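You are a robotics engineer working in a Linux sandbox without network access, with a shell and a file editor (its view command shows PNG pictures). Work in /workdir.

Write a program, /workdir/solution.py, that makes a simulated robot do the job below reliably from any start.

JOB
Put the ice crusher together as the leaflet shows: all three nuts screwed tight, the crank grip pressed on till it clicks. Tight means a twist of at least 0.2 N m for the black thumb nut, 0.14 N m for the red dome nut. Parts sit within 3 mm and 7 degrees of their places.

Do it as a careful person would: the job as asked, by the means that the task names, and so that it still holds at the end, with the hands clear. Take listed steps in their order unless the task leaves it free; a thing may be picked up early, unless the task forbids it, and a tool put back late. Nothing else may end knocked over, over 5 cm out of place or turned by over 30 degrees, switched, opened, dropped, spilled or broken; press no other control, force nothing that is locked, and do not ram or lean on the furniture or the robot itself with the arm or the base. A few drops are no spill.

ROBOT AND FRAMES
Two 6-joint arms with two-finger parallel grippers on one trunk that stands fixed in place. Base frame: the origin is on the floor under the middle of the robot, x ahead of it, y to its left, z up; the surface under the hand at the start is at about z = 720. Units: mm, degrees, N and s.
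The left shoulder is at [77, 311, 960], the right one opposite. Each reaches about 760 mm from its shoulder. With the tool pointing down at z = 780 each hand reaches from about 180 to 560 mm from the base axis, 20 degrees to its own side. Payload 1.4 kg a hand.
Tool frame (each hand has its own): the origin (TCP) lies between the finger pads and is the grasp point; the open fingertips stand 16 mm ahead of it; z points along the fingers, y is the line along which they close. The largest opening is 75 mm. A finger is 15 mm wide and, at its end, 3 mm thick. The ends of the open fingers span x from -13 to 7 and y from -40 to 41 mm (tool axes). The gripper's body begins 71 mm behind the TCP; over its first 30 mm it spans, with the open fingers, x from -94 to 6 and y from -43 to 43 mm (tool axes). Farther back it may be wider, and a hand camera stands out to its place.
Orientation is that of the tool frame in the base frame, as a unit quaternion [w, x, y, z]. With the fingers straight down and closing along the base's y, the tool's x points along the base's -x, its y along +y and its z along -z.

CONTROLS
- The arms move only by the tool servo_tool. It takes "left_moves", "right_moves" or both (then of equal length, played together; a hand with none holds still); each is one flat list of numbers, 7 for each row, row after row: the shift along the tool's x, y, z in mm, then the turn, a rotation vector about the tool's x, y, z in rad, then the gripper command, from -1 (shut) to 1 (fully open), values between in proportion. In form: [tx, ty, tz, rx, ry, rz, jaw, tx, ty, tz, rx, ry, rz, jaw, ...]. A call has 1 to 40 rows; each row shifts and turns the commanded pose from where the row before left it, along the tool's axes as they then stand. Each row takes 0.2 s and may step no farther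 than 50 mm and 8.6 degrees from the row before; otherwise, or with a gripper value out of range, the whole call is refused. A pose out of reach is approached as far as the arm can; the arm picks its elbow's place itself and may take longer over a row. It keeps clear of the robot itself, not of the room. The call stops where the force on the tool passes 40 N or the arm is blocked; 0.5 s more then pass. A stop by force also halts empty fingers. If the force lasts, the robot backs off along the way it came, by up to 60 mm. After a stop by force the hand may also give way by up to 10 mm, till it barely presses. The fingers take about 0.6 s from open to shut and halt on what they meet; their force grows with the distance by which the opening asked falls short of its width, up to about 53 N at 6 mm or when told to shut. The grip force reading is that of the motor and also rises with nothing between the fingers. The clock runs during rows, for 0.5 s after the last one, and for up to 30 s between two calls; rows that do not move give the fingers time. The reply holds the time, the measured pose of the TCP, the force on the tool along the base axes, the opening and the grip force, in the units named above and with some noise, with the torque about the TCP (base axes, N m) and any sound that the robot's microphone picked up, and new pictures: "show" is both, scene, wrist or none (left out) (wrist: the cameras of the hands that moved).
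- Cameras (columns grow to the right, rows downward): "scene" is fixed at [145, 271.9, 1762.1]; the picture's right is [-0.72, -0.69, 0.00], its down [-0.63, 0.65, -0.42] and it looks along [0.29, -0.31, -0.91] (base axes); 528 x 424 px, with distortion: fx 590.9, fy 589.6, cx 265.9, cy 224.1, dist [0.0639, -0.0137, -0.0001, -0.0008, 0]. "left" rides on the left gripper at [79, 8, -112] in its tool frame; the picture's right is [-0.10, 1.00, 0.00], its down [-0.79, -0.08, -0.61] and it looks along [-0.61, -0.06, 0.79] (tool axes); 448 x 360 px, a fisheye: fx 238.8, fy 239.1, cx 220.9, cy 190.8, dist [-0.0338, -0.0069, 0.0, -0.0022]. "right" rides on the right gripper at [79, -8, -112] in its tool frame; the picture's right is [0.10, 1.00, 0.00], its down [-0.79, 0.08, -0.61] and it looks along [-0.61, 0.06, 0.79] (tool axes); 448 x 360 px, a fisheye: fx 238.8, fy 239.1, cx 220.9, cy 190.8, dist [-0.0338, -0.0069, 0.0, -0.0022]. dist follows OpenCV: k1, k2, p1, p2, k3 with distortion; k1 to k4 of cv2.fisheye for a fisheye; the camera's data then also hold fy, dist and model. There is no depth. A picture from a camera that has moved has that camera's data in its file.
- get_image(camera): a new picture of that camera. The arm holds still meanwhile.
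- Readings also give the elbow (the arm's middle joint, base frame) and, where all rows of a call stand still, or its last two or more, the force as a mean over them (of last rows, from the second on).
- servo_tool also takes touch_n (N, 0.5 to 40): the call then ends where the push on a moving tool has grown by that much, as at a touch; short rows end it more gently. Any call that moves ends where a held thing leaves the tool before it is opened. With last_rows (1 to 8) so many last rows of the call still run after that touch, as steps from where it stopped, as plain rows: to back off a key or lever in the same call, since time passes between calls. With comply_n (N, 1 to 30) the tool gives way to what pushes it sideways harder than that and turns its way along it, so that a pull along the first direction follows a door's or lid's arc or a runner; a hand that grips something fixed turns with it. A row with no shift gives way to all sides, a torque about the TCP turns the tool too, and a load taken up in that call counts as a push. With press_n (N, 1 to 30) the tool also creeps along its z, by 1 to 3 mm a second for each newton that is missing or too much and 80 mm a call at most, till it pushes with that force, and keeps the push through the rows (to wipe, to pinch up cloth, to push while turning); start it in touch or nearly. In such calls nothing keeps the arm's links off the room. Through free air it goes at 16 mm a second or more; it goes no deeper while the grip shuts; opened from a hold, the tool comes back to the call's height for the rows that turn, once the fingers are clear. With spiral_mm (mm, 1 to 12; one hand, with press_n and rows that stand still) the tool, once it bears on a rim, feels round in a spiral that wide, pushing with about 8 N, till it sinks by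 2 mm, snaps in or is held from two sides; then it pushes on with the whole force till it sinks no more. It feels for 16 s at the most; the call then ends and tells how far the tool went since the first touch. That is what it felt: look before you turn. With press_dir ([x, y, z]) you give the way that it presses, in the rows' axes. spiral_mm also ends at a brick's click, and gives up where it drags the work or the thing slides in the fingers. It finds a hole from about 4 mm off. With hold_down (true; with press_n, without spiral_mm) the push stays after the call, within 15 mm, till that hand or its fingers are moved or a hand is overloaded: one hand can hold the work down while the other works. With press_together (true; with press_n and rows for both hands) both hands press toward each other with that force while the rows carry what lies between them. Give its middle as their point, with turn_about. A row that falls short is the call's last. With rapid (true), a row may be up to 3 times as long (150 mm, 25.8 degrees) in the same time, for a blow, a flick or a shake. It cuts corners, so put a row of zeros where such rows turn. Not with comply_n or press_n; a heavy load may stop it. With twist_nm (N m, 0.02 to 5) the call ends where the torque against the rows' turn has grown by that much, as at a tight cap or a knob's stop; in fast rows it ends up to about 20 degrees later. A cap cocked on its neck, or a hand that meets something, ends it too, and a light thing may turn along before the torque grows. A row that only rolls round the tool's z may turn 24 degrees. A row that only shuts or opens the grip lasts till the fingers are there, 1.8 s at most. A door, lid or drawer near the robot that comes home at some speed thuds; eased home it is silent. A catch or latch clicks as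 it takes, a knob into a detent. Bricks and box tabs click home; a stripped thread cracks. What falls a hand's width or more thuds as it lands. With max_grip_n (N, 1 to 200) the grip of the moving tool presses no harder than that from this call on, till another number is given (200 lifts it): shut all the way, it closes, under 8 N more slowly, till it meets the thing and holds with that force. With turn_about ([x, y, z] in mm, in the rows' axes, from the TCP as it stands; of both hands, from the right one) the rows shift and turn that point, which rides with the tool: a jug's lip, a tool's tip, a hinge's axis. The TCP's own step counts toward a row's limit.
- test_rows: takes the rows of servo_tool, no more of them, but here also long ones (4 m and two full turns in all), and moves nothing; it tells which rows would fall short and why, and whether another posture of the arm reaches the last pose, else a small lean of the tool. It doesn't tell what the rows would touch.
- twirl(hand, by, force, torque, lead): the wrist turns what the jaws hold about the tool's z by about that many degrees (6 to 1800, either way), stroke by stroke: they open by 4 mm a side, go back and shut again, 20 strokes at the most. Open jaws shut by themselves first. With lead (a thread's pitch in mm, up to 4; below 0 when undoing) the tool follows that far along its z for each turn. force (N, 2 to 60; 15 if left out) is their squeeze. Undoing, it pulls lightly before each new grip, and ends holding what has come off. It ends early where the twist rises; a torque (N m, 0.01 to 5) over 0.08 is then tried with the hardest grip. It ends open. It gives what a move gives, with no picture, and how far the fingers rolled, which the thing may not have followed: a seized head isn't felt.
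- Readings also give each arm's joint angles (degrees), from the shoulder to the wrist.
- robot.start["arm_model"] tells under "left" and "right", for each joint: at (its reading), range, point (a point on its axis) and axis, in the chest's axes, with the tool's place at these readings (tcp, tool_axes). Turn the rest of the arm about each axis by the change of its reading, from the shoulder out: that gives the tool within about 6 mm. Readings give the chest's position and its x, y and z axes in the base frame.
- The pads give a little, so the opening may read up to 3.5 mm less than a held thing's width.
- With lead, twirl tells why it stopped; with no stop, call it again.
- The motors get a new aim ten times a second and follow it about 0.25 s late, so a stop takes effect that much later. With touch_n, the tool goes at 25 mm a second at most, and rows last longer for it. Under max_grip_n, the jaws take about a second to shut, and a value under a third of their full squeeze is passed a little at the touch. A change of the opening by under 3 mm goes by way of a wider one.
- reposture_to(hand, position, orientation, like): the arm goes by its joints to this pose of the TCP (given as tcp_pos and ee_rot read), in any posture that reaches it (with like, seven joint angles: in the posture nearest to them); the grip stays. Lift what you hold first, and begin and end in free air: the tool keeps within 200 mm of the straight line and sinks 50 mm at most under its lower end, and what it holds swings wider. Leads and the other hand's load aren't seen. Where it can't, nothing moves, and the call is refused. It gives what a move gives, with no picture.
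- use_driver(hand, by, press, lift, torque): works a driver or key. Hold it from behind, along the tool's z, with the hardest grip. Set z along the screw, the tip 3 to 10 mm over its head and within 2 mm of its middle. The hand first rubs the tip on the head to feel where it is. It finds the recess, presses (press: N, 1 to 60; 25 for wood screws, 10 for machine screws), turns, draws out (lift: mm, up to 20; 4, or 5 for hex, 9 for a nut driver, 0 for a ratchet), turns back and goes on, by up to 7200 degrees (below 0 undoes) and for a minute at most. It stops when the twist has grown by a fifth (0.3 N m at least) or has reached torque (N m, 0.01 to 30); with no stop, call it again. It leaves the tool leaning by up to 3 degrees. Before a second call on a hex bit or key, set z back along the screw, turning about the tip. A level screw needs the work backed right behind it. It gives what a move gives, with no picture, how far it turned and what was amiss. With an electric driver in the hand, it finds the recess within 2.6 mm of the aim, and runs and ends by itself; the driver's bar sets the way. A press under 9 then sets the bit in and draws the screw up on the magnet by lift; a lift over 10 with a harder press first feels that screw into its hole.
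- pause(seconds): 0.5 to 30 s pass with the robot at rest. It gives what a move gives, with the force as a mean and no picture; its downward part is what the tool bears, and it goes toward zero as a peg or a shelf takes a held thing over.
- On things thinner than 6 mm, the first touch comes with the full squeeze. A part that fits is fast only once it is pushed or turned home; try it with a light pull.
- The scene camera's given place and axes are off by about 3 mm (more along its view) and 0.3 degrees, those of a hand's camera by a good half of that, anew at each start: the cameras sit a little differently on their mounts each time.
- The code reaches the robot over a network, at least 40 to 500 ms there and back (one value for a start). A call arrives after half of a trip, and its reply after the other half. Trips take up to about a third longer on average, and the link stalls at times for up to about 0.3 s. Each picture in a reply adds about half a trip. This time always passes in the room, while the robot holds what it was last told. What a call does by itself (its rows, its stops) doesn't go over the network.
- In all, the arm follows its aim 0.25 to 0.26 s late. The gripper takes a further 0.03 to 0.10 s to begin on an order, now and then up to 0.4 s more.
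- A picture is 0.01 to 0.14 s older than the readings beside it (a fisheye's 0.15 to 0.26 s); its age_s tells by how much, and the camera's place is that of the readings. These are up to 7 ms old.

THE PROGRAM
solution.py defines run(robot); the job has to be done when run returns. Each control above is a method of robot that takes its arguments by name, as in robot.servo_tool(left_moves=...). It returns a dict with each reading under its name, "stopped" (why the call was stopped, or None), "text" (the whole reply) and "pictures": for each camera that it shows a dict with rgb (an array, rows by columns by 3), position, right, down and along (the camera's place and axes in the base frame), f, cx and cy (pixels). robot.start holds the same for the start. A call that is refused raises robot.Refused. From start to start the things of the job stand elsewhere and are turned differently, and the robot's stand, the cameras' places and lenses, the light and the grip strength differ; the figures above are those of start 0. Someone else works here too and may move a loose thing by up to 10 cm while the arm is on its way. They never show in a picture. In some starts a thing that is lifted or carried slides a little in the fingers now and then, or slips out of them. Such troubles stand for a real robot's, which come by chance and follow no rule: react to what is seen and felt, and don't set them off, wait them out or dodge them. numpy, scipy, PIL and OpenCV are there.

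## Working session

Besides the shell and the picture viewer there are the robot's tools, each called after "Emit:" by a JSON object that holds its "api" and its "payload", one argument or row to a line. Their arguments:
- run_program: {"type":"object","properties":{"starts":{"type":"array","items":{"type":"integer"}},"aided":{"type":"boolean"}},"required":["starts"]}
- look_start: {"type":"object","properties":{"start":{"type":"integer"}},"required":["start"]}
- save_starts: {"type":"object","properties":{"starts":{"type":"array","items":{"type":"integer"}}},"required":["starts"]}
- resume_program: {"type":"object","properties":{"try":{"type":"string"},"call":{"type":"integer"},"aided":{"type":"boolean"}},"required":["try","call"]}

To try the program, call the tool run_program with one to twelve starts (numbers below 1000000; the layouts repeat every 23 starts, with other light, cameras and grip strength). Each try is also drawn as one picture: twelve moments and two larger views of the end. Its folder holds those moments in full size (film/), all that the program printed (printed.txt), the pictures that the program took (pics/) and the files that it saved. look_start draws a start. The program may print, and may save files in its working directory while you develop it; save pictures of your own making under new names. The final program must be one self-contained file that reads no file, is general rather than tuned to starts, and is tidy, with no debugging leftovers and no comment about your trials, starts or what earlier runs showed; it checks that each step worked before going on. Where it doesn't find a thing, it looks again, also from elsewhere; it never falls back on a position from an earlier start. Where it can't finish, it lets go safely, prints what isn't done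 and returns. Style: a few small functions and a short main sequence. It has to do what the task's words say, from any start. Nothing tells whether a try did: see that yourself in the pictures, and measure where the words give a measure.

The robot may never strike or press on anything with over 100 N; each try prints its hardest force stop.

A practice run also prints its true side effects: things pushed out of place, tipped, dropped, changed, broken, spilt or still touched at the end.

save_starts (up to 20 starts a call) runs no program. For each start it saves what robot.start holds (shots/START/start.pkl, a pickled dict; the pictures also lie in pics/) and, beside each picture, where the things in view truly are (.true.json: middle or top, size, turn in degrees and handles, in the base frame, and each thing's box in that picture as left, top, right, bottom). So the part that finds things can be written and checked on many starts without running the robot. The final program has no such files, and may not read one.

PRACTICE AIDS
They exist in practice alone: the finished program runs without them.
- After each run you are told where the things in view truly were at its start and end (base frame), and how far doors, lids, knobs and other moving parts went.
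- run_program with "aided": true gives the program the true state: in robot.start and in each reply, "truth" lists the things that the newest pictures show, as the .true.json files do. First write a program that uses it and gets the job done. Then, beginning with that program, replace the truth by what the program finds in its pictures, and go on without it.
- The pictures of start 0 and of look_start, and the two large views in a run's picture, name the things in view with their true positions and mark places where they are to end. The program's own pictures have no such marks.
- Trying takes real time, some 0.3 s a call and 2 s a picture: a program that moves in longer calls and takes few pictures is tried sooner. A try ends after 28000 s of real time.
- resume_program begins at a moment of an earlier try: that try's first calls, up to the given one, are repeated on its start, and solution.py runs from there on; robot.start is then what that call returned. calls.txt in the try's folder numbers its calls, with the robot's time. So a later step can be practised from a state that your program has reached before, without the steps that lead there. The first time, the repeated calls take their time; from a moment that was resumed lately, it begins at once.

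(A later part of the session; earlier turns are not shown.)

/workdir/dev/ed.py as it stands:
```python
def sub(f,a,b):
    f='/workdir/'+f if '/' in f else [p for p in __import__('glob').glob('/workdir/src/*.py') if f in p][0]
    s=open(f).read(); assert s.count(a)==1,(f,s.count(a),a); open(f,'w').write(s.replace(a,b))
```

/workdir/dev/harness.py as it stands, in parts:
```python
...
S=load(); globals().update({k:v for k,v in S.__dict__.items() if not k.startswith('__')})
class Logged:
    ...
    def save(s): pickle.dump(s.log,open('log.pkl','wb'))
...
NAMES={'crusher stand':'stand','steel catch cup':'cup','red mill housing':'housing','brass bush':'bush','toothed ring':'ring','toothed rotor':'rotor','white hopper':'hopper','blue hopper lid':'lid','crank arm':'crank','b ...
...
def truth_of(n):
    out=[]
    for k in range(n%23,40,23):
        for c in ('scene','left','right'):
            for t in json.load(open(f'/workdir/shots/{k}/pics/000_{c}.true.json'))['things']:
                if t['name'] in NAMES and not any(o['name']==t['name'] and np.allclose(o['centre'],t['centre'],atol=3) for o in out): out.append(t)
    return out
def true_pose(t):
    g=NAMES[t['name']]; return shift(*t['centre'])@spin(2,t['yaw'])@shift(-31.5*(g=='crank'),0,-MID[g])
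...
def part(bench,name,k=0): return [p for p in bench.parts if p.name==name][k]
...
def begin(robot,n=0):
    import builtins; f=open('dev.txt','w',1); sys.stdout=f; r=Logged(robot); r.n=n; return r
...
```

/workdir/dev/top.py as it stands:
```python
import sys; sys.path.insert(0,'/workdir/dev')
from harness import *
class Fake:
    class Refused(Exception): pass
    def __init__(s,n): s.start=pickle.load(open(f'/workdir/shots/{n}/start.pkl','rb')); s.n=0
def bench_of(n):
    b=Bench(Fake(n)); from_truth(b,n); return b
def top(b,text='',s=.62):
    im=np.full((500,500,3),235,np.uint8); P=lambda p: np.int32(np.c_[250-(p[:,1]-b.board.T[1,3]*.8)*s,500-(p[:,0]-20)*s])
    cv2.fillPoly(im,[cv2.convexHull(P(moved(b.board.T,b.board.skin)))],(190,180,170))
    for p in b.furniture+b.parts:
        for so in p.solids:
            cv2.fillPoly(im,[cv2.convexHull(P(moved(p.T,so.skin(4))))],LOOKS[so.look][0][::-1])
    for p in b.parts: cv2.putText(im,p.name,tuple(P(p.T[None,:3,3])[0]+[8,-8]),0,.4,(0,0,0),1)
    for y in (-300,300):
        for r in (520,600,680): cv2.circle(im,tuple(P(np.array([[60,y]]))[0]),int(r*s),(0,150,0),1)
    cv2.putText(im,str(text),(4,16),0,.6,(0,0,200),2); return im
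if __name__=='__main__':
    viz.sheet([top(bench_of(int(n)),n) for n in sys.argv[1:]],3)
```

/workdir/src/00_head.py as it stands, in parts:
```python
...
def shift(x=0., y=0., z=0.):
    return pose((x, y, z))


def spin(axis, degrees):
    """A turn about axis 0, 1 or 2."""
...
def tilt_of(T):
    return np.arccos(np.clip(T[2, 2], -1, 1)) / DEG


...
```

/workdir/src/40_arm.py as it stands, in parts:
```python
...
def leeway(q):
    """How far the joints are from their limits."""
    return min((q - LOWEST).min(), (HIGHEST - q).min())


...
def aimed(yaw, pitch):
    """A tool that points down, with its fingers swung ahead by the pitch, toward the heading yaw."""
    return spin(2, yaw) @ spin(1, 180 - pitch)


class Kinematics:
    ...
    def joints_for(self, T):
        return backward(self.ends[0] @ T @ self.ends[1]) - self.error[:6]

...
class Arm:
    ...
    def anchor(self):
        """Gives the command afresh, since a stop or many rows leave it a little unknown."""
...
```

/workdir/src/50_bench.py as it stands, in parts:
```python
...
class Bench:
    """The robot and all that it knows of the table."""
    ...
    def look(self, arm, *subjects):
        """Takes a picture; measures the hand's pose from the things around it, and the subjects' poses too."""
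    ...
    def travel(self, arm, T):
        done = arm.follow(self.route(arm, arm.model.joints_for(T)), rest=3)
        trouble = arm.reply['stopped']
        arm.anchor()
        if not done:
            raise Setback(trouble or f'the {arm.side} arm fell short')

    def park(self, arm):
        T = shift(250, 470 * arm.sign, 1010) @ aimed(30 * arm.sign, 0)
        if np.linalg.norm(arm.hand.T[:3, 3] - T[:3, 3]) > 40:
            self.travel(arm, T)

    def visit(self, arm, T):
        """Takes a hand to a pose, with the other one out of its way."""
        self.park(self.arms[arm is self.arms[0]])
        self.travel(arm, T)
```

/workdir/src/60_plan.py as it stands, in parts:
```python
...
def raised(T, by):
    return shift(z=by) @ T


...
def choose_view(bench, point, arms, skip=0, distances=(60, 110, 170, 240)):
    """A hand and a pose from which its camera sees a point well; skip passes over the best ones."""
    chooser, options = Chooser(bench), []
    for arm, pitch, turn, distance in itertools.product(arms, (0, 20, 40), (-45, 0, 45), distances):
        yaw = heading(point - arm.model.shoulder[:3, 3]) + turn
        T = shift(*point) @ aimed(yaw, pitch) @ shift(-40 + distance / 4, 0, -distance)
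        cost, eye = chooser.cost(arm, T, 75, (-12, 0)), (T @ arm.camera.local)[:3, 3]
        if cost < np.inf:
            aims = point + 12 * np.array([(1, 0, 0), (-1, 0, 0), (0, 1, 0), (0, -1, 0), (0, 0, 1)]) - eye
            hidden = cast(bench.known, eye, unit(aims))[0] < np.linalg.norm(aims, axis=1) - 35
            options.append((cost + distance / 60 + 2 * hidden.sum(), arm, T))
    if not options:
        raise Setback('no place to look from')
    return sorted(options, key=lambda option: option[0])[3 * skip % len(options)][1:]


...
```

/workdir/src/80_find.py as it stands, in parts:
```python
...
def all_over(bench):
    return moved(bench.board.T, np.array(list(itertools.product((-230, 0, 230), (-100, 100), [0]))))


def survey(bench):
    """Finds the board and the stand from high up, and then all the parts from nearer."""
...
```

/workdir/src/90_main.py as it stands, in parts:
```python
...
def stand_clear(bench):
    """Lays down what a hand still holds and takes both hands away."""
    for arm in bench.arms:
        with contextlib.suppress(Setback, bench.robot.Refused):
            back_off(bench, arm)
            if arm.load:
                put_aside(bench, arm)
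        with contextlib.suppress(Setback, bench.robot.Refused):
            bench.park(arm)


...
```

View /workdir/tmp/m.png

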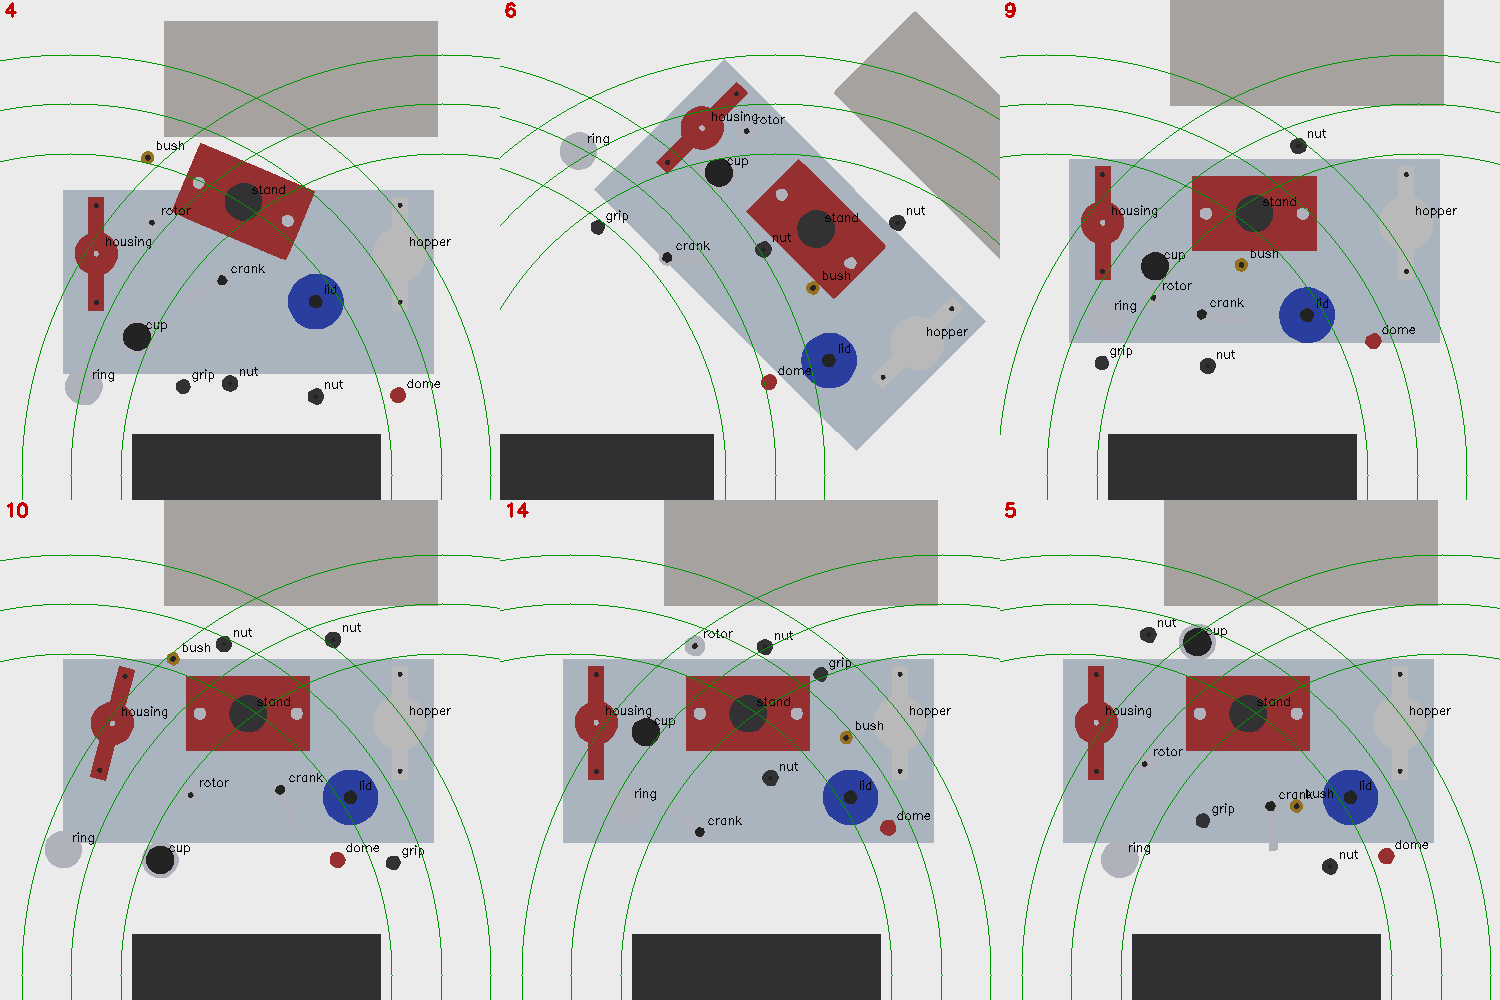

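```bash
cd /workdir; cat > solution.py <<'E'
import sys; sys.path.insert(0,'/workdir/dev')
from tr import *
def run(robot):
    n=int(os.getcwd().split('start')[-1]); robot=begin(robot); b=S.Bench(robot); T=truth_of(n); used=[]
    def detect(bench,views,part):
        t=next(t for t in T if NAMES[t['name']]==part.name and not any(t is u for u in used)); used.append(t)
        if part.name=='board': part.put(shift(*t['centre'][:2],720)@spin(2,t['yaw']),None,FLAT)
        elif t['tilt']<3: bench.lay(part,true_pose(t))
        return True
    S.detect=detect
    try:
        S.survey(b)
        for t in T:
            if t['tilt']>45:
                for skip in (0,2):
                    arm,P=S.choose_view(b,np.array(t['centre'])+[0,0,10],b.arms,skip,(60,110)); b.visit(arm,P); b.look(arm)
    finally: robot.save()
E
python3 - <<'E'
import sys; sys.path.insert(0,'/workdir/dev')
from top import *
b=bench_of(0)
for arm in b.arms:
    for turn, reach, pitch in ((-35, 340, 0), (15, 300, -10)):
        T=raised(arm.model.shoulder, 45) @ spin(2, turn * arm.sign) @ shift(reach) @ aimed(0, pitch); q=arm.model.joints_for(T); print(T[:3,3],q.round(),leeway(q))
for n in (0,6,11):
    b=bench_of(n); [p.put(p.T) for p in b.parts[1:]]
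    for p in S.all_over(b):
        try: arm,T=choose_view(b,p,b.arms,0,(230,270)); print(n,p.round(),arm.side,T[:3,3].round(),round(180-tilt_of(T)),arm.model.joints_for(T).round())
        except Setback as e: print(n,p,e)
E
```

```text
[ 338.51  104.98 1005.  ] [-35.  26.  67.  87.  -0.  -0.] -4.30676615304813
[ 349.78  377.65 1005.  ] [15. 26. 69. 95. -0. -0.] -11.597877305802115
[ 338.51 -104.98 1005.  ] [35. 26. 67. 87. -0.  0.] -4.30676615304813
[ 349.78 -377.65 1005.  ] [-15.  26.  69.  95.   0.   0.] -11.597877305802115
0 [322. 244. 720.] right [252.  99. 885.] 40 [ 64.  17. 114.   9.   0.   0.]
0 [522. 244. 720.] right [418. 121. 885.] 40 [50. 40. 79. 21.  0. -0.]
0 [322.  14. 720.] right [261. -59. 930.] 20 [ 50.   1. 114.  44.   0.  -0.]
0 [522.  14. 720.] left [441.  64. 930.] 20 [-32.  31.  76.  53.   0.  -0.]
0 [ 322. -216.  720.] left [249. -72. 885.] 40 [-63.  12. 120.   8.   0.  -0.]
0 [ 522. -216.  720.] left [414. -96. 885.] 40 [-48.  35.  87.  18.  -0.   0.]
6 [507. -91. 720.] left [386.  15. 885.] 40 [-41.  15. 117.   8.  -0.   0.]
6 [ 648. -232.  720.] right [ 488. -251.  885.] 40 [  7.  15. 117.   8.   0.  -0.]
6 [ 344. -253.  720.] left [ 271. -110.  885.] 40 [-63.  21. 109.  10.  -0.   0.]
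6 [ 486. -395.  720.] right [ 393. -374.  930.] 20 [-13.   7. 108.  45.   0.  -0.]
6 [ 182. -416.  720.] right [ 169. -404.  950.] 0 [-44. -17. 126.  71.  -0.   0.]
6 [ 323. -557.  720.] right [ 255. -491.  930.] 20 [-44.  -8. 123.  45.   0.  -0.]
11 [422. 244. 720.] right [333. 110. 885.] 40 [ 56.  27. 100.  13.  -0.   0.]
11 [622. 244. 720.] left [462. 260. 885.] 40 [ -6.   9. 124.   7.  -0.   0.]
11 [422.  14. 720.] left [347.  73. 930.] 20 [-38.  13. 102.  46.  -0.   0.]
11 [622.  14. 720.] right [481. -65. 885.] 40 [ 29.  25. 103.  12.  -0.   0.]
11 [ 422. -216.  720.] left [329. -84. 885.] 40 [-55.  22. 107.  11.   0.   0.]
11 [ 622. -216.  720.] right [ 463. -240.  885.] 40 [  9.  10. 123.   7.  -0.   0.]
```

```bash
cd /workdir; python3 - <<'E'
import sys; sys.path.insert(0,'/workdir/dev')
from ed import sub
sub('60_',"options.append((cost + distance / 60 + 2 * hidden.sum(), arm, T))","options.append((cost + distance * (1 + pitch / 70) / 60 + 2 * hidden.sum(), arm, T))")
sub('80_',"""        for turn, reach, pitch in ((-35, 340, 0), (15, 300, -10)):
            arm.go(raised(arm.model.shoulder, 45) @ spin(2, turn * arm.sign) @ shift(reach) @ aimed(0, pitch), 40)
""","""        for turn, reach in ((-35, 340), (15, 270)):
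            arm.go(arm.model.shoulder @ spin(2, turn * arm.sign) @ shift(reach, 0, 15) @ aimed(0, 0), 40)
""")
sub('80_',"""        arm.anchor()
    detect""","""        bench.park(arm)
    detect""")
sub('50_',"T = shift(250, 470 * arm.sign, 1010) @ aimed(30 * arm.sign, 0)","T = shift(250, 470 * arm.sign, 1000) @ aimed(35 * arm.sign, 0)")
from top import *
b=bench_of(0)
for arm in b.arms[:1]:
    for turn, reach in ((-35, 340), (15, 270)):
        T=arm.model.shoulder @ spin(2, turn * arm.sign) @ shift(reach,0,15) @ aimed(0, 0); q=arm.model.joints_for(T); print(T[:3,3],q.round(),leeway(q))
    print(arm.model.joints_for(shift(250, 470 * arm.sign, 1000) @ aimed(35 * arm.sign, 0)))
for n in (0,6,11):
    b=bench_of(n); [p.put(p.T) for p in b.parts[1:]]
    for p in S.all_over(b):
        try: arm,T=choose_view(b,p,b.arms,0,(230,270)); print(n,p.round(),arm.side,T[:3,3].round(),round(180-tilt_of(T)),arm.model.joints_for(T).round())
        except Setback as e: print(n,p,e)
E
```

```text
[338.51 104.98 975.  ] [-35.  25.  75.  80.  -0.  -0.] 3.0275308586091683
[320.8  369.88 975.  ] [15.  9. 96. 75. -0. -0.] 7.968676686331861
[40.82  5.89 93.84 80.27 -0.    5.82]
0 [322. 244. 720.] left [305. 248. 950.] 0 [-12.   5. 106.  69.  -0.   0.]
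0 [522. 244. 720.] left [428. 255. 930.] 20 [ -7.  13. 101.  46.  -0.   0.]
0 [322.  14. 720.] right [261. -59. 930.] 20 [ 50.   1. 114.  44.   0.  -0.]
0 [522.  14. 720.] left [441.  64. 930.] 20 [-32.  31.  76.  53.   0.  -0.]
0 [ 322. -216.  720.] right [ 305. -221.  950.] 0 [ 18.   7. 104.  69.  -0.  -0.]
0 [ 522. -216.  720.] right [ 428. -233.  930.] 20 [ 10.  14. 100.  46.   0.  -0.]
6 [507. -91. 720.] right [ 421. -131.  930.] 20 [25. 20. 93. 48. -0.  0.]
6 [ 648. -232.  720.] right [ 554. -243.  930.] 20 [ 7. 45. 54. 61.  0. -0.]
6 [ 344. -253.  720.] right [ 327. -256.  950.] 0 [  9.  10. 101.  69.  -0.  -0.]
6 [ 486. -395.  720.] right [ 393. -374.  930.] 20 [-13.   7. 108.  45.   0.  -0.]
6 [ 182. -416.  720.] right [ 169. -404.  950.] 0 [-44. -17. 126.  71.  -0.   0.]
6 [ 323. -557.  720.] right [ 311. -545.  950.] 0 [-44.  28.  77.  75.  -0.   0.]
11 [422. 244. 720.] left [405. 247. 950.] 0 [-9. 27. 78. 75. -0. -0.]
11 [622. 244. 720.] left [527. 253. 930.] 20 [-6. 36. 68. 56.  0. -0.]
11 [422.  14. 720.] left [347.  73. 930.] 20 [-38.  13. 102.  46.  -0.   0.]
11 [622.  14. 720.] right [481. -65. 885.] 40 [ 29.  25. 103.  12.  -0.   0.]
11 [ 422. -216.  720.] right [ 405. -220.  950.] 0 [13. 28. 76. 76. -0. -0.]
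11 [ 622. -216.  720.] right [ 528. -230.  930.] 20 [ 9. 37. 66. 56. -0.  0.]
```

```bash
cd /workdir; python3 - <<'E'
import sys; sys.path.insert(0,'/workdir/dev')
from ed import sub
sub('80_',"""        for turn, reach in ((-35, 340), (15, 270)):
            arm.go(arm.model.shoulder @ spin(2, turn * arm.sign) @ shift(reach, 0, 15) @ aimed(0, 0), 40)
""","""        for turn, reach in ((15, 270), (-35, 340)):
            bench.visit(arm, arm.model.shoulder @ spin(2, turn * arm.sign) @ shift(reach, 0, 15) @ aimed(0, 0))
""")
sub('80_',"""        bench.park(arm)
    detect""","""    detect""")
E
```

```text
(no output)
```

Emit:
{"api": "run_program", "payload": {
  "starts": [4,5,14,6,11,16,8,22,19,25,17,38],
  "aided": true
}}

```text
start 4: the program crashed; ended at 73 s after 38 calls; force stops 0; side effects: none; picture: runs/025_start4/film.png
truly, at the start (base frame, mm): crusher stand middle [501.0, 22.0, 803.0], turned -113.0 degrees; steel catch cup middle [283.0, 193.0, 763.0], turned -95.0 degrees; red mill housing middle [417.0, 259.0, 792.0], turned 0.0 degrees; brass bush middle [572.0, 176.0, 726.0], turned 69.0 degrees; toothed ring middle [203.0, 279.0, 745.0], turned 139.0 degrees; toothed rotor middle [467.0, 169.0, 778.0], turned 180.0 degrees; white hopper middle [417.0, -231.0, 754.0], turned 0.0 degrees; blue hopper lid middle [340.0, -95.0, 741.0], turned 1.0 degrees; crank arm middle [360.0, 84.0, 740.0], turned 117.0 degrees; black thumb nut middle [187.0, -95.0, 728.0], turned -169.0 degrees; black thumb nut middle [208.0, 43.0, 732.0], turned 89.0 degrees; red dome nut middle [189.0, -228.0, 730.0], turned 129.0 degrees; black crank grip middle [203.0, 119.0, 737.0], turned 75.0 degrees; crusher parts board middle [372.0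, 14.0, 724.0], turned -90.0 degrees; folded teal t-shirt middle [352.0, -485.0, 749.0], turned 1.0 degrees; folded teal t-shirt middle [347.0, -467.0, 729.0], turned -1.0 degrees
truly, at the end (base frame, mm): crusher stand middle [501.0, 22.0, 803.0], turned -113.0 degrees; steel catch cup middle [283.0, 193.0, 763.0], turned -95.0 degrees; red mill housing middle [417.0, 259.0, 792.0], turned 0.0 degrees; brass bush middle [572.0, 176.0, 726.0], turned 69.0 degrees; toothed ring middle [203.0, 279.0, 745.0], turned 139.0 degrees; toothed rotor middle [467.0, 169.0, 778.0], turned 180.0 degrees; white hopper middle [417.0, -231.0, 754.0], turned 0.0 degrees; blue hopper lid middle [340.0, -95.0, 741.0], turned 1.0 degrees; crank arm middle [360.0, 84.0, 740.0], turned 117.0 degrees; black thumb nut middle [187.0, -95.0, 728.0], turned -169.0 degrees; black thumb nut middle [208.0, 43.0, 732.0], turned 89.0 degrees; red dome nut middle [189.0, -228.0, 730.0], turned 129.0 degrees; crusher parts board middle [372.0, 14.0, 724.0], turned -90.0 degrees; folded teal t-shirt middle [352.0, -485.0, 749.0], turned 1.0 degrees; folded teal t-shirt middle [347.0, -467.0, 729.0], turned -1.0 degrees
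Traceback (most recent call last):
  File "solution.py", line 16, in run
    arm,P=S.choose_view(b,np.array(t['centre'])+[0,0,10],b.arms,skip,(60,110)); b.visit(arm,P); b.look(arm)
                                                                                ~~~~~~~^^^^^^^
  File "/workdir/src/50_bench.py", line 146, in visit
    self.travel(arm, T)
    ~~~~~~~~~~~^^^^^^^^
  File "/workdir/src/50_bench.py", line 136, in travel
    raise Setback(trouble or f'the {arm.side} arm fell short')
S.Setback: the left arm fell short

start 5: the program ran to its end; ended at 86 s after 46 calls; force stops 0; side effects: none; picture: runs/025_start5/film.png
truly, at the start (base frame, mm): crusher stand middle [482.0, 14.0, 803.0], turned -90.0 degrees; steel catch cup middle [597.0, 96.0, 758.0], turned 79.0 degrees; red mill housing middle [467.0, 259.0, 792.0], turned 0.0 degrees; brass bush middle [333.0, -64.0, 735.0], turned 111.0 degrees; toothed ring middle [247.0, 221.0, 744.0], turned 2.0 degrees; toothed rotor middle [401.0, 181.0, 778.0], turned -98.0 degrees; white hopper middle [467.0, -231.0, 754.0], turned 0.0 degrees; blue hopper lid middle [347.0, -151.0, 741.0], turned 180.0 degrees; crank arm middle [301.0, -24.0, 740.0], turned -176.0 degrees; black thumb nut middle [609.0, 175.0, 728.0], turned 76.0 degrees; black thumb nut middle [235.0, -118.0, 727.0], turned -122.0 degrees; red dome nut middle [252.0, -209.0, 730.0], turned 78.0 degrees; black crank grip middle [309.0, 87.0, 746.0], turned -108.0 degrees; crusher parts board middle [422.0, 14.0, 724.0], turned -90.0 degrees; folded teal t-shirt middle [402.0, -485.0, 749.0], turned 1.0 degrees; folded teal t-shirt middle [397.0, -467.0, 729.0], turned -1.0 degrees
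truly, at the end (base frame, mm): crusher stand middle [482.0, 14.0, 803.0], turned -90.0 degrees; steel catch cup middle [597.0, 96.0, 758.0], turned 79.0 degrees; red mill housing middle [467.0, 259.0, 792.0], turned 0.0 degrees; brass bush middle [333.0, -64.0, 735.0], turned 111.0 degrees; toothed ring middle [247.0, 221.0, 744.0], turned 2.0 degrees; toothed rotor middle [401.0, 181.0, 778.0], turned -98.0 degrees; white hopper middle [467.0, -231.0, 754.0], turned 0.0 degrees; blue hopper lid middle [347.0, -151.0, 741.0], turned 180.0 degrees; crank arm middle [301.0, -24.0, 740.0], turned -176.0 degrees; black thumb nut middle [609.0, 175.0, 728.0], turned 76.0 degrees; black thumb nut middle [235.0, -118.0, 727.0], turned -122.0 degrees; red dome nut middle [252.0, -209.0, 730.0], turned 78.0 degrees; black crank grip middle [309.0, 87.0, 746.0], turned -108.0 degrees; crusher parts board middle [422.0, 14.0, 724.0], turned -90.0 degrees; folded teal t-shirt middle [402.0, -485.0, 749.0], turned 1.0 degrees; folded teal t-shirt middle [397.0, -467.0, 729.0], turned -1.0 degrees

start 14: the program ran to its end; ended at 82 s after 44 calls; force stops 0; side effects: none; picture: runs/025_start14/film.png
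truly, at the start (base frame, mm): crusher stand middle [482.0, 14.0, 803.0], turned -90.0 degrees; steel catch cup middle [452.0, 179.0, 763.0], turned 85.0 degrees; red mill housing middle [467.0, 259.0, 792.0], turned 0.0 degrees; brass bush middle [443.0, -144.0, 735.0], turned -153.0 degrees; toothed ring middle [333.0, 212.0, 748.0], turned 161.0 degrees; toothed rotor middle [591.0, 100.0, 769.0], turned 40.0 degrees; white hopper middle [467.0, -231.0, 754.0], turned 0.0 degrees; blue hopper lid middle [347.0, -151.0, 741.0], turned 180.0 degrees; crank arm middle [311.0, 116.0, 740.0], turned 50.0 degrees; black thumb nut middle [589.0, -13.0, 732.0], turned -85.0 degrees; black thumb nut middle [378.0, -22.0, 736.0], turned -2.0 degrees; red dome nut middle [298.0, -212.0, 739.0], turned -148.0 degrees; black crank grip middle [545.0, -103.0, 746.0], turned 123.0 degrees; crusher parts board middle [422.0, 14.0, 724.0], turned -90.0 degrees; folded teal t-shirt middle [402.0, -485.0, 749.0], turned 1.0 degrees; folded teal t-shirt middle [397.0, -467.0, 729.0], turned -1.0 degrees
truly, at the end (base frame, mm): crusher stand middle [482.0, 14.0, 803.0], turned -90.0 degrees; steel catch cup middle [452.0, 179.0, 763.0], turned 85.0 degrees; red mill housing middle [467.0, 259.0, 792.0], turned 0.0 degrees; brass bush middle [443.0, -144.0, 735.0], turned -153.0 degrees; toothed rotor middle [591.0, 100.0, 769.0], turned 40.0 degrees; white hopper middle [467.0, -231.0, 754.0], turned 0.0 degrees; blue hopper lid middle [347.0, -151.0, 741.0], turned 180.0 degrees; crank arm middle [311.0, 116.0, 740.0], turned 50.0 degrees; black thumb nut middle [589.0, -13.0, 732.0], turned -85.0 degrees; black thumb nut middle [378.0, -22.0, 736.0], turned -2.0 degrees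; red dome nut middle [298.0, -212.0, 739.0], turned -148.0 degrees; black crank grip middle [545.0, -103.0, 746.0], turned 123.0 degrees; crusher parts board middle [422.0, 14.0, 724.0], turned -90.0 degrees; leaflet middle [775.0, 68.0, 853.0], turned -88.0 degrees; teal t-shirt middle [490.0, 478.0, 734.0]

start 6: the program ran to its end; ended at 53 s after 34 calls; force stops 0; side effects: none; picture: runs/025_start6/film.png
truly, at the start (base frame, mm): crusher stand middle [457.0, -366.0, 803.0], turned -135.0 degrees; steel catch cup middle [548.0, -209.0, 763.0], turned -67.0 degrees; red mill housing middle [620.0, -182.0, 792.0], turned -45.0 degrees; brass bush middle [362.0, -361.0, 735.0], turned 118.0 degrees; toothed ring middle [583.0, 17.0, 739.0], turned 147.0 degrees; toothed rotor middle [615.0, -254.0, 778.0], turned 121.0 degrees; white hopper middle [273.0, -529.0, 754.0], turned -45.0 degrees; blue hopper lid middle [245.0, -387.0, 741.0], turned 135.0 degrees; crank arm middle [408.0, -157.0, 740.0], turned -96.0 degrees; black thumb nut middle [467.0, -497.0, 730.0], turned 30.0 degrees; black thumb nut middle [424.0, -281.0, 736.0], turned -138.0 degrees; red dome nut middle [210.0, -290.0, 730.0], turned -150.0 degrees; black crank grip middle [460.0, -14.0, 737.0], turned 33.0 degrees; crusher parts board middle [415.0, -324.0, 724.0], turned -135.0 degrees
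truly, at the end (base frame, mm): crusher stand middle [457.0, -366.0, 803.0], turned -135.0 degrees; steel catch cup middle [548.0, -209.0, 763.0], turned -67.0 degrees; red mill housing middle [620.0, -182.0, 792.0], turned -45.0 degrees; brass bush middle [362.0, -361.0, 735.0], turned 118.0 degrees; toothed ring middle [583.0, 17.0, 739.0], turned 147.0 degrees; toothed rotor middle [615.0, -254.0, 778.0], turned 121.0 degrees; white hopper middle [273.0, -529.0, 754.0], turned -45.0 degrees; blue hopper lid middle [245.0, -387.0, 741.0], turned 135.0 degrees; crank arm middle [408.0, -157.0, 740.0], turned -96.0 degrees; black thumb nut middle [467.0, -497.0, 730.0], turned 30.0 degrees; black thumb nut middle [424.0, -281.0, 736.0], turned -138.0 degrees; red dome nut middle [210.0, -290.0, 730.0], turned -150.0 degrees; black crank grip middle [460.0, -14.0, 737.0], turned 33.0 degrees; leaflet middle [609.0, -580.0, 853.0], turned -130.0 degrees; crusher parts board middle [415.0, -324.0, 724.0], turned -135.0 degrees; folded teal t-shirt middle [48.0, -662.0, 749.0], turned -44.0 degrees

start 11: the program ran to its end; ended at 62 s after 36 calls; force stops 0; side effects: none; picture: runs/025_start11/film.png
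truly, at the start (base frame, mm): crusher stand middle [582.0, 14.0, 803.0], turned -90.0 degrees; steel catch cup middle [497.0, 174.0, 763.0], turned 180.0 degrees; red mill housing middle [567.0, 259.0, 792.0], turned 0.0 degrees; brass bush middle [722.0, 97.0, 726.0], turned 147.0 degrees; toothed ring middle [384.0, 258.0, 748.0], turned 61.0 degrees; toothed rotor middle [489.0, 25.0, 778.0], turned -39.0 degrees; white hopper middle [567.0, -231.0, 754.0], turned 0.0 degrees; blue hopper lid middle [434.0, -152.0, 741.0], turned 0.0 degrees; crank arm middle [415.0, 118.0, 740.0], turned 91.0 degrees; black thumb nut middle [352.0, -27.0, 728.0], turned -140.0 degrees; black thumb nut middle [730.0, 51.0, 728.0], turned -86.0 degrees; red dome nut middle [412.0, -246.0, 739.0], turned 180.0 degrees; black crank grip middle [336.0, -96.0, 737.0], turned 138.0 degrees; folded teal t-shirt middle [502.0, -485.0, 749.0], turned 1.0 degrees; folded teal t-shirt middle [497.0, -468.0, 729.0], turned -1.0 degrees; crusher parts board middle [522.0, 14.0, 724.0], turned -90.0 degrees
truly, at the end (base frame, mm): crusher stand middle [582.0, 14.0, 803.0], turned -90.0 degrees; steel catch cup middle [497.0, 174.0, 763.0], turned 180.0 degrees; red mill housing middle [567.0, 259.0, 792.0], turned 0.0 degrees; brass bush middle [722.0, 97.0, 726.0], turned 147.0 degrees; toothed ring middle [384.0, 258.0, 748.0], turned 61.0 degrees; toothed rotor middle [489.0, 25.0, 778.0], turned -39.0 degrees; white hopper middle [567.0, -231.0, 754.0], turned 0.0 degrees; blue hopper lid middle [434.0, -152.0, 741.0], turned 0.0 degrees; crank arm middle [415.0, 118.0, 740.0], turned 91.0 degrees; black thumb nut middle [352.0, -27.0, 728.0], turned -140.0 degrees; black thumb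 nut middle [730.0, 51.0, 728.0], turned -86.0 degrees; red dome nut middle [412.0, -246.0, 739.0], turned 180.0 degrees; black crank grip middle [336.0, -96.0, 737.0], turned 138.0 degrees; crusher parts board middle [522.0, 14.0, 724.0], turned -90.0 degrees; folded teal t-shirt middle [502.0, -485.0, 749.0], turned 1.0 degrees; folded teal t-shirt middle [497.0, -468.0, 729.0], turned -1.0 degrees

start 16: the program ran to its end; ended at 60 s after 36 calls; force stops 0; side effects: none; picture: runs/025_start16/film.png
truly, at the start (base frame, mm): crusher stand middle [482.0, 14.0, 803.0], turned -90.0 degrees; steel catch cup middle [381.0, 160.0, 763.0], turned 87.0 degrees; red mill housing middle [467.0, 259.0, 792.0], turned 0.0 degrees; brass bush middle [286.0, -51.0, 735.0], turned 26.0 degrees; toothed ring middle [287.0, 39.0, 748.0], turned -133.0 degrees; toothed rotor middle [612.0, 84.0, 769.0], turned 147.0 degrees; white hopper middle [467.0, -231.0, 754.0], turned 0.0 degrees; blue hopper lid middle [347.0, -151.0, 741.0], turned 180.0 degrees; crank arm middle [591.0, -41.0, 734.0], turned -77.0 degrees; black thumb nut middle [488.0, 190.0, 736.0], turned -2.0 degrees; black thumb nut middle [538.0, -104.0, 736.0], turned -95.0 degrees; red dome nut middle [401.0, -13.0, 739.0], turned 100.0 degrees; black crank grip middle [280.0, -191.0, 746.0], turned 45.0 degrees; crusher parts board middle [422.0, 14.0, 724.0], turned -90.0 degrees; folded teal t-shirt middle [402.0, -485.0, 749.0], turned 1.0 degrees; folded teal t-shirt middle [397.0, -467.0, 729.0], turned -1.0 degrees
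truly, at the end (base frame, mm): crusher stand middle [482.0, 14.0, 803.0], turned -90.0 degrees; steel catch cup middle [381.0, 160.0, 763.0], turned 87.0 degrees; red mill housing middle [467.0, 259.0, 792.0], turned 0.0 degrees; brass bush middle [286.0, -51.0, 735.0], turned 26.0 degrees; toothed ring middle [287.0, 39.0, 748.0], turned -133.0 degrees; toothed rotor middle [612.0, 84.0, 769.0], turned 147.0 degrees; white hopper middle [467.0, -231.0, 754.0], turned 0.0 degrees; blue hopper lid middle [347.0, -151.0, 741.0], turned 180.0 degrees; crank arm middle [591.0, -41.0, 734.0], turned -77.0 degrees; black thumb nut middle [488.0, 190.0, 736.0], turned -2.0 degrees; black thumb nut middle [538.0, -104.0, 736.0], turned -95.0 degrees; red dome nut middle [401.0, -13.0, 739.0], turned 100.0 degrees; black crank grip middle [280.0, -191.0, 746.0], turned 45.0 degrees; crusher parts board middle [422.0, 14.0, 724.0], turned -90.0 degrees; folded teal t-shirt middle [402.0, -485.0, 749.0], turned 1.0 degrees; folded teal t-shirt middle [397.0, -467.0, 729.0], turned -1.0 degrees

start 8: the program ran to its end; ended at 57 s after 36 calls; force stops 0; side effects: none; picture: runs/025_start8/film.png
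truly, at the start (base frame, mm): crusher stand middle [428.0, -124.0, 803.0], turned 49.0 degrees; steel catch cup middle [427.0, 130.0, 763.0], turned -144.0 degrees; red mill housing middle [590.0, -24.0, 792.0], turned 132.0 degrees; brass bush middle [393.0, 200.0, 726.0], turned 131.0 degrees; toothed ring middle [466.0, 247.0, 745.0], turned 82.0 degrees; toothed rotor middle [274.0, 15.0, 778.0], turned -156.0 degrees; white hopper middle [238.0, -281.0, 754.0], turned -45.0 degrees; blue hopper lid middle [210.0, -140.0, 741.0], turned 135.0 degrees; crank arm middle [349.0, -28.0, 740.0], turned 118.0 degrees; black thumb nut middle [360.0, -383.0, 728.0], turned -109.0 degrees; black thumb nut middle [173.0, -20.0, 728.0], turned 146.0 degrees; red dome nut middle [426.0, -258.0, 735.0], turned -160.0 degrees; black crank grip middle [568.0, -158.0, 737.0], turned 100.0 degrees; crusher parts board middle [379.0, -76.0, 724.0], turned -135.0 degrees; leaflet middle [607.0, -341.0, 853.0], turned -136.0 degrees; folded teal t-shirt middle [12.0, -415.0, 749.0], turned -44.0 degrees
truly, at the end (base frame, mm): crusher stand middle [428.0, -124.0, 803.0], turned 49.0 degrees; steel catch cup middle [427.0, 130.0, 763.0], turned -144.0 degrees; red mill housing middle [590.0, -24.0, 792.0], turned 132.0 degrees; brass bush middle [393.0, 200.0, 726.0], turned 131.0 degrees; toothed ring middle [466.0, 247.0, 745.0], turned 82.0 degrees; toothed rotor middle [274.0, 15.0, 778.0], turned -156.0 degrees; white hopper middle [238.0, -281.0, 754.0], turned -45.0 degrees; blue hopper lid middle [210.0, -140.0, 741.0], turned 135.0 degrees; crank arm middle [349.0, -28.0, 740.0], turned 118.0 degrees; black thumb nut middle [360.0, -383.0, 728.0], turned -109.0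 degrees; black thumb nut middle [173.0, -20.0, 728.0], turned 146.0 degrees; red dome nut middle [426.0, -258.0, 735.0], turned -160.0 degrees; black crank grip middle [568.0, -158.0, 737.0], turned 100.0 degrees; crusher parts board middle [379.0, -76.0, 724.0], turned -135.0 degrees; teal t-shirt middle [254.0, -655.0, 733.0]; folded teal t-shirt middle [12.0, -415.0, 749.0], turned -44.0 degrees

start 22: the program ran to its end; ended at 59 s after 36 calls; force stops 0; side effects: none; picture: runs/025_start22/film.png
truly, at the start (base frame, mm): crusher stand middle [482.0, 14.0, 803.0], turned -90.0 degrees; steel catch cup middle [254.0, 48.0, 759.0], turned 116.0 degrees; red mill housing middle [363.0, 206.0, 792.0], turned 0.0 degrees; brass bush middle [438.0, -112.0, 735.0], turned 23.0 degrees; toothed ring middle [268.0, 306.0, 745.0], turned -14.0 degrees; toothed rotor middle [346.0, 282.0, 778.0], turned 33.0 degrees; white hopper middle [467.0, -231.0, 754.0], turned 0.0 degrees; blue hopper lid middle [356.0, -88.0, 741.0], turned -170.0 degrees; crank arm middle [591.0, -88.0, 736.0], turned 69.0 degrees; black thumb nut middle [600.0, -3.0, 728.0], turned -76.0 degrees; black thumb nut middle [620.0, 67.0, 728.0], turned 20.0 degrees; red dome nut middle [247.0, -86.0, 730.0], turned 35.0 degrees; black crank grip middle [274.0, 127.0, 746.0], turned 128.0 degrees; crusher parts board middle [422.0, 14.0, 724.0], turned -90.0 degrees; folded teal t-shirt middle [402.0, -485.0, 749.0], turned 1.0 degrees; folded teal t-shirt middle [397.0, -467.0, 729.0], turned -1.0 degrees
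truly, at the end (base frame, mm): crusher stand middle [482.0, 14.0, 803.0], turned -90.0 degrees; steel catch cup middle [254.0, 48.0, 759.0], turned 116.0 degrees; red mill housing middle [363.0, 206.0, 792.0], turned 0.0 degrees; brass bush middle [438.0, -112.0, 735.0], turned 23.0 degrees; toothed ring middle [268.0, 306.0, 745.0], turned -14.0 degrees; white hopper middle [467.0, -231.0, 754.0], turned 0.0 degrees; blue hopper lid middle [356.0, -88.0, 741.0], turned -170.0 degrees; crank arm middle [591.0, -88.0, 736.0], turned 69.0 degrees; black thumb nut middle [600.0, -3.0, 728.0], turned -76.0 degrees; black thumb nut middle [620.0, 67.0, 728.0], turned 20.0 degrees; red dome nut middle [247.0, -86.0, 730.0], turned 35.0 degrees; black crank grip middle [274.0, 127.0, 746.0], turned 128.0 degrees; crusher parts board middle [422.0, 14.0, 724.0], turned -90.0 degrees; folded teal t-shirt middle [402.0, -485.0, 749.0], turned 1.0 degrees; folded teal t-shirt middle [397.0, -467.0, 729.0], turned -1.0 degrees; leaflet middle [781.0, 58.0, 853.0], turned -88.0 degrees

start 19: the program ran to its end; ended at 57 s after 36 calls; force stops 0; side effects: none; picture: runs/025_start19/film.png
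truly, at the start (base frame, mm): crusher stand middle [644.0, 1.0, 801.0], turned -174.0 degrees; steel catch cup middle [663.0, 171.0, 763.0], turned 56.0 degrees; red mill housing middle [567.0, 259.0, 792.0], turned 0.0 degrees; brass bush middle [353.0, 105.0, 726.0], turned 144.0 degrees; toothed ring middle [429.0, 259.0, 748.0], turned -81.0 degrees; toothed rotor middle [456.0, 122.0, 778.0], turned 56.0 degrees; white hopper middle [567.0, -231.0, 754.0], turned 0.0 degrees; blue hopper lid middle [447.0, -151.0, 741.0], turned 180.0 degrees; crank arm middle [465.0, 24.0, 740.0], turned 155.0 degrees; black thumb nut middle [506.0, -39.0, 736.0], turned -75.0 degrees; black thumb nut middle [574.0, -109.0, 736.0], turned -44.0 degrees; red dome nut middle [457.0, -62.0, 739.0], turned -24.0 degrees; black crank grip middle [353.0, 201.0, 737.0], turned 115.0 degrees; crusher parts board middle [522.0, 14.0, 724.0], turned -90.0 degrees; folded teal t-shirt middle [502.0, -485.0, 749.0], turned 1.0 degrees; folded teal t-shirt middle [497.0, -468.0, 729.0], turned -1.0 degrees
truly, at the end (base frame, mm): crusher stand middle [644.0, 1.0, 801.0], turned -174.0 degrees; steel catch cup middle [663.0, 171.0, 763.0], turned 56.0 degrees; red mill housing middle [567.0, 259.0, 792.0], turned 0.0 degrees; brass bush middle [353.0, 105.0, 726.0], turned 144.0 degrees; toothed ring middle [429.0, 259.0, 748.0], turned -81.0 degrees; toothed rotor middle [456.0, 122.0, 778.0], turned 56.0 degrees; white hopper middle [567.0, -231.0, 754.0], turned 0.0 degrees; blue hopper lid middle [447.0, -151.0, 741.0], turned 180.0 degrees; crank arm middle [465.0, 24.0, 740.0], turned 155.0 degrees; black thumb nut middle [506.0, -39.0, 736.0], turned -75.0 degrees; black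 thumb nut middle [574.0, -109.0, 736.0], turned -44.0 degrees; red dome nut middle [457.0, -62.0, 739.0], turned -24.0 degrees; black crank grip middle [353.0, 201.0, 737.0], turned 115.0 degrees; crusher parts board middle [522.0, 14.0, 724.0], turned -90.0 degrees; folded teal t-shirt middle [502.0, -485.0, 749.0], turned 1.0 degrees; folded teal t-shirt middle [497.0, -468.0, 729.0], turned -1.0 degrees

start 25: the program ran to its end; ended at 54 s after 36 calls; force stops 0; side effects: none; picture: runs/025_start25/film.png
truly, at the start (base frame, mm): crusher stand middle [482.0, 14.0, 803.0], turned -90.0 degrees; steel catch cup middle [368.0, 166.0, 763.0], turned 3.0 degrees; red mill housing middle [467.0, 259.0, 792.0], turned 0.0 degrees; brass bush middle [273.0, 115.0, 735.0], turned 26.0 degrees; toothed ring middle [246.0, 271.0, 744.0], turned 2.0 degrees; toothed rotor middle [489.0, 172.0, 778.0], turned -53.0 degrees; white hopper middle [467.0, -231.0, 754.0], turned 0.0 degrees; blue hopper lid middle [299.0, -148.0, 741.0], turned -6.0 degrees; crank arm middle [375.0, 83.0, 740.0], turned -1.0 degrees; black thumb nut middle [444.0, -116.0, 736.0], turned -61.0 degrees; black thumb nut middle [380.0, -143.0, 736.0], turned 24.0 degrees; red dome nut middle [308.0, -22.0, 739.0], turned 169.0 degrees; black crank grip middle [600.0, -62.0, 737.0], turned -51.0 degrees; crusher parts board middle [422.0, 14.0, 724.0], turned -90.0 degrees; folded teal t-shirt middle [402.0, -485.0, 749.0], turned 1.0 degrees; folded teal t-shirt middle [397.0, -467.0, 729.0], turned -1.0 degrees
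truly, at the end (base frame, mm): crusher stand middle [482.0, 14.0, 803.0], turned -90.0 degrees; steel catch cup middle [368.0, 166.0, 763.0], turned 3.0 degrees; red mill housing middle [467.0, 259.0, 792.0], turned 0.0 degrees; brass bush middle [273.0, 115.0, 735.0], turned 26.0 degrees; toothed ring middle [246.0, 271.0, 744.0], turned 2.0 degrees; toothed rotor middle [489.0, 172.0, 778.0], turned -53.0 degrees; white hopper middle [467.0, -231.0, 754.0], turned 0.0 degrees; blue hopper lid middle [299.0, -148.0, 741.0], turned -6.0 degrees; crank arm middle [375.0, 83.0, 740.0], turned -1.0 degrees; black thumb nut middle [444.0, -116.0, 736.0], turned -61.0 degrees; black thumb nut middle [380.0, -143.0, 736.0], turned 24.0 degrees; red dome nut middle [308.0, -22.0, 739.0], turned 169.0 degrees; black crank grip middle [600.0, -62.0, 737.0], turned -51.0 degrees; crusher parts board middle [422.0, 14.0, 724.0], turned -90.0 degrees; folded teal t-shirt middle [402.0, -485.0, 749.0], turned 1.0 degrees; folded teal t-shirt middle [397.0, -467.0, 729.0], turned -1.0 degrees

start 17: the program ran to its end; ended at 54 s after 34 calls; force stops 0; side effects: none; picture: runs/025_start17/film.png
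truly, at the start (base frame, mm): crusher stand middle [430.0, -403.0, 803.0], turned 45.0 degrees; steel catch cup middle [488.0, -192.0, 763.0], turned -122.0 degrees; red mill housing middle [657.0, -272.0, 792.0], turned -90.0 degrees; brass bush middle [466.0, -105.0, 735.0], turned 87.0 degrees; toothed ring middle [601.0, -135.0, 748.0], turned -142.0 degrees; toothed rotor middle [546.0, -465.0, 769.0], turned 17.0 degrees; white hopper middle [273.0, -529.0, 754.0], turned -45.0 degrees; blue hopper lid middle [245.0, -387.0, 741.0], turned 135.0 degrees; crank arm middle [410.0, -288.0, 740.0], turned 45.0 degrees; black thumb nut middle [389.0, -622.0, 728.0], turned 173.0 degrees; black thumb nut middle [339.0, -158.0, 728.0], turned -122.0 degrees; red dome nut middle [188.0, -351.0, 739.0], turned -106.0 degrees; black crank grip middle [240.0, -253.0, 737.0], turned -159.0 degrees; crusher parts board middle [415.0, -324.0, 724.0], turned -135.0 degrees; leaflet middle [577.0, -645.0, 853.0], turned -131.0 degrees
truly, at the end (base frame, mm): crusher stand middle [430.0, -403.0, 803.0], turned 45.0 degrees; steel catch cup middle [488.0, -192.0, 763.0], turned -122.0 degrees; red mill housing middle [657.0, -272.0, 792.0], turned -90.0 degrees; brass bush middle [466.0, -105.0, 735.0], turned 87.0 degrees; toothed ring middle [601.0, -135.0, 748.0], turned -142.0 degrees; toothed rotor middle [546.0, -465.0, 769.0], turned 17.0 degrees; white hopper middle [273.0, -529.0, 754.0], turned -45.0 degrees; blue hopper lid middle [245.0, -387.0, 741.0], turned 135.0 degrees; crank arm middle [410.0, -288.0, 740.0], turned 45.0 degrees; black thumb nut middle [389.0, -622.0, 728.0], turned 173.0 degrees; black thumb nut middle [339.0, -158.0, 728.0], turned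 -122.0 degrees; red dome nut middle [188.0, -351.0, 739.0], turned -106.0 degrees; black crank grip middle [240.0, -253.0, 737.0], turned -159.0 degrees; leaflet middle [577.0, -645.0, 853.0], turned -131.0 degrees; crusher parts board middle [415.0, -324.0, 724.0], turned -135.0 degrees; folded teal t-shirt middle [48.0, -662.0, 749.0], turned -44.0 degrees

start 38: the program ran to its end; ended at 59 s after 36 calls; force stops 0; side effects: none; picture: runs/025_start38/film.png
truly, at the start (base frame, mm): crusher stand middle [637.0, 32.0, 803.0], turned 140.0 degrees; steel catch cup middle [497.0, 174.0, 763.0], turned 180.0 degrees; red mill housing middle [567.0, 259.0, 792.0], turned 0.0 degrees; brass bush middle [347.0, 227.0, 726.0], turned -29.0 degrees; toothed ring middle [414.0, 254.0, 748.0], turned 180.0 degrees; toothed rotor middle [400.0, 386.0, 769.0], turned -74.0 degrees; white hopper middle [567.0, -231.0, 754.0], turned 0.0 degrees; blue hopper lid middle [447.0, -151.0, 741.0], turned 180.0 degrees; crank arm middle [447.0, 44.0, 740.0], turned 172.0 degrees; black thumb nut middle [705.0, -251.0, 728.0], turned 84.0 degrees; black thumb nut middle [381.0, -56.0, 736.0], turned 95.0 degrees; red dome nut middle [605.0, -141.0, 739.0], turned 134.0 degrees; black crank grip middle [330.0, 116.0, 737.0], turned -124.0 degrees; crusher parts board middle [522.0, 14.0, 724.0], turned -90.0 degrees; folded teal t-shirt middle [502.0, -485.0, 749.0], turned 1.0 degrees; folded teal t-shirt middle [497.0, -468.0, 729.0], turned -1.0 degrees
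truly, at the end (base frame, mm): crusher stand middle [637.0, 32.0, 803.0], turned 140.0 degrees; steel catch cup middle [497.0, 174.0, 763.0], turned 180.0 degrees; red mill housing middle [567.0, 259.0, 792.0], turned 0.0 degrees; brass bush middle [347.0, 227.0, 726.0], turned -29.0 degrees; toothed ring middle [414.0, 254.0, 748.0], turned 180.0 degrees; toothed rotor middle [400.0, 386.0, 769.0], turned -74.0 degrees; white hopper middle [567.0, -231.0, 754.0], turned 0.0 degrees; blue hopper lid middle [447.0, -151.0, 741.0], turned 180.0 degrees; crank arm middle [447.0, 44.0, 740.0], turned 172.0 degrees; black thumb nut middle [705.0, -251.0, 728.0], turned 84.0 degrees; black thumb nut middle [381.0, -56.0, 736.0], turned 95.0 degrees; red dome nut middle [605.0, -141.0, 739.0], turned 134.0 degrees; black crank grip middle [330.0, 116.0, 737.0], turned -124.0 degrees; crusher parts board middle [522.0, 14.0, 724.0], turned -90.0 degrees; folded teal t-shirt middle [502.0, -485.0, 749.0], turned 1.0 degrees; folded teal t-shirt middle [497.0, -468.0, 729.0], turned -1.0 degrees
```

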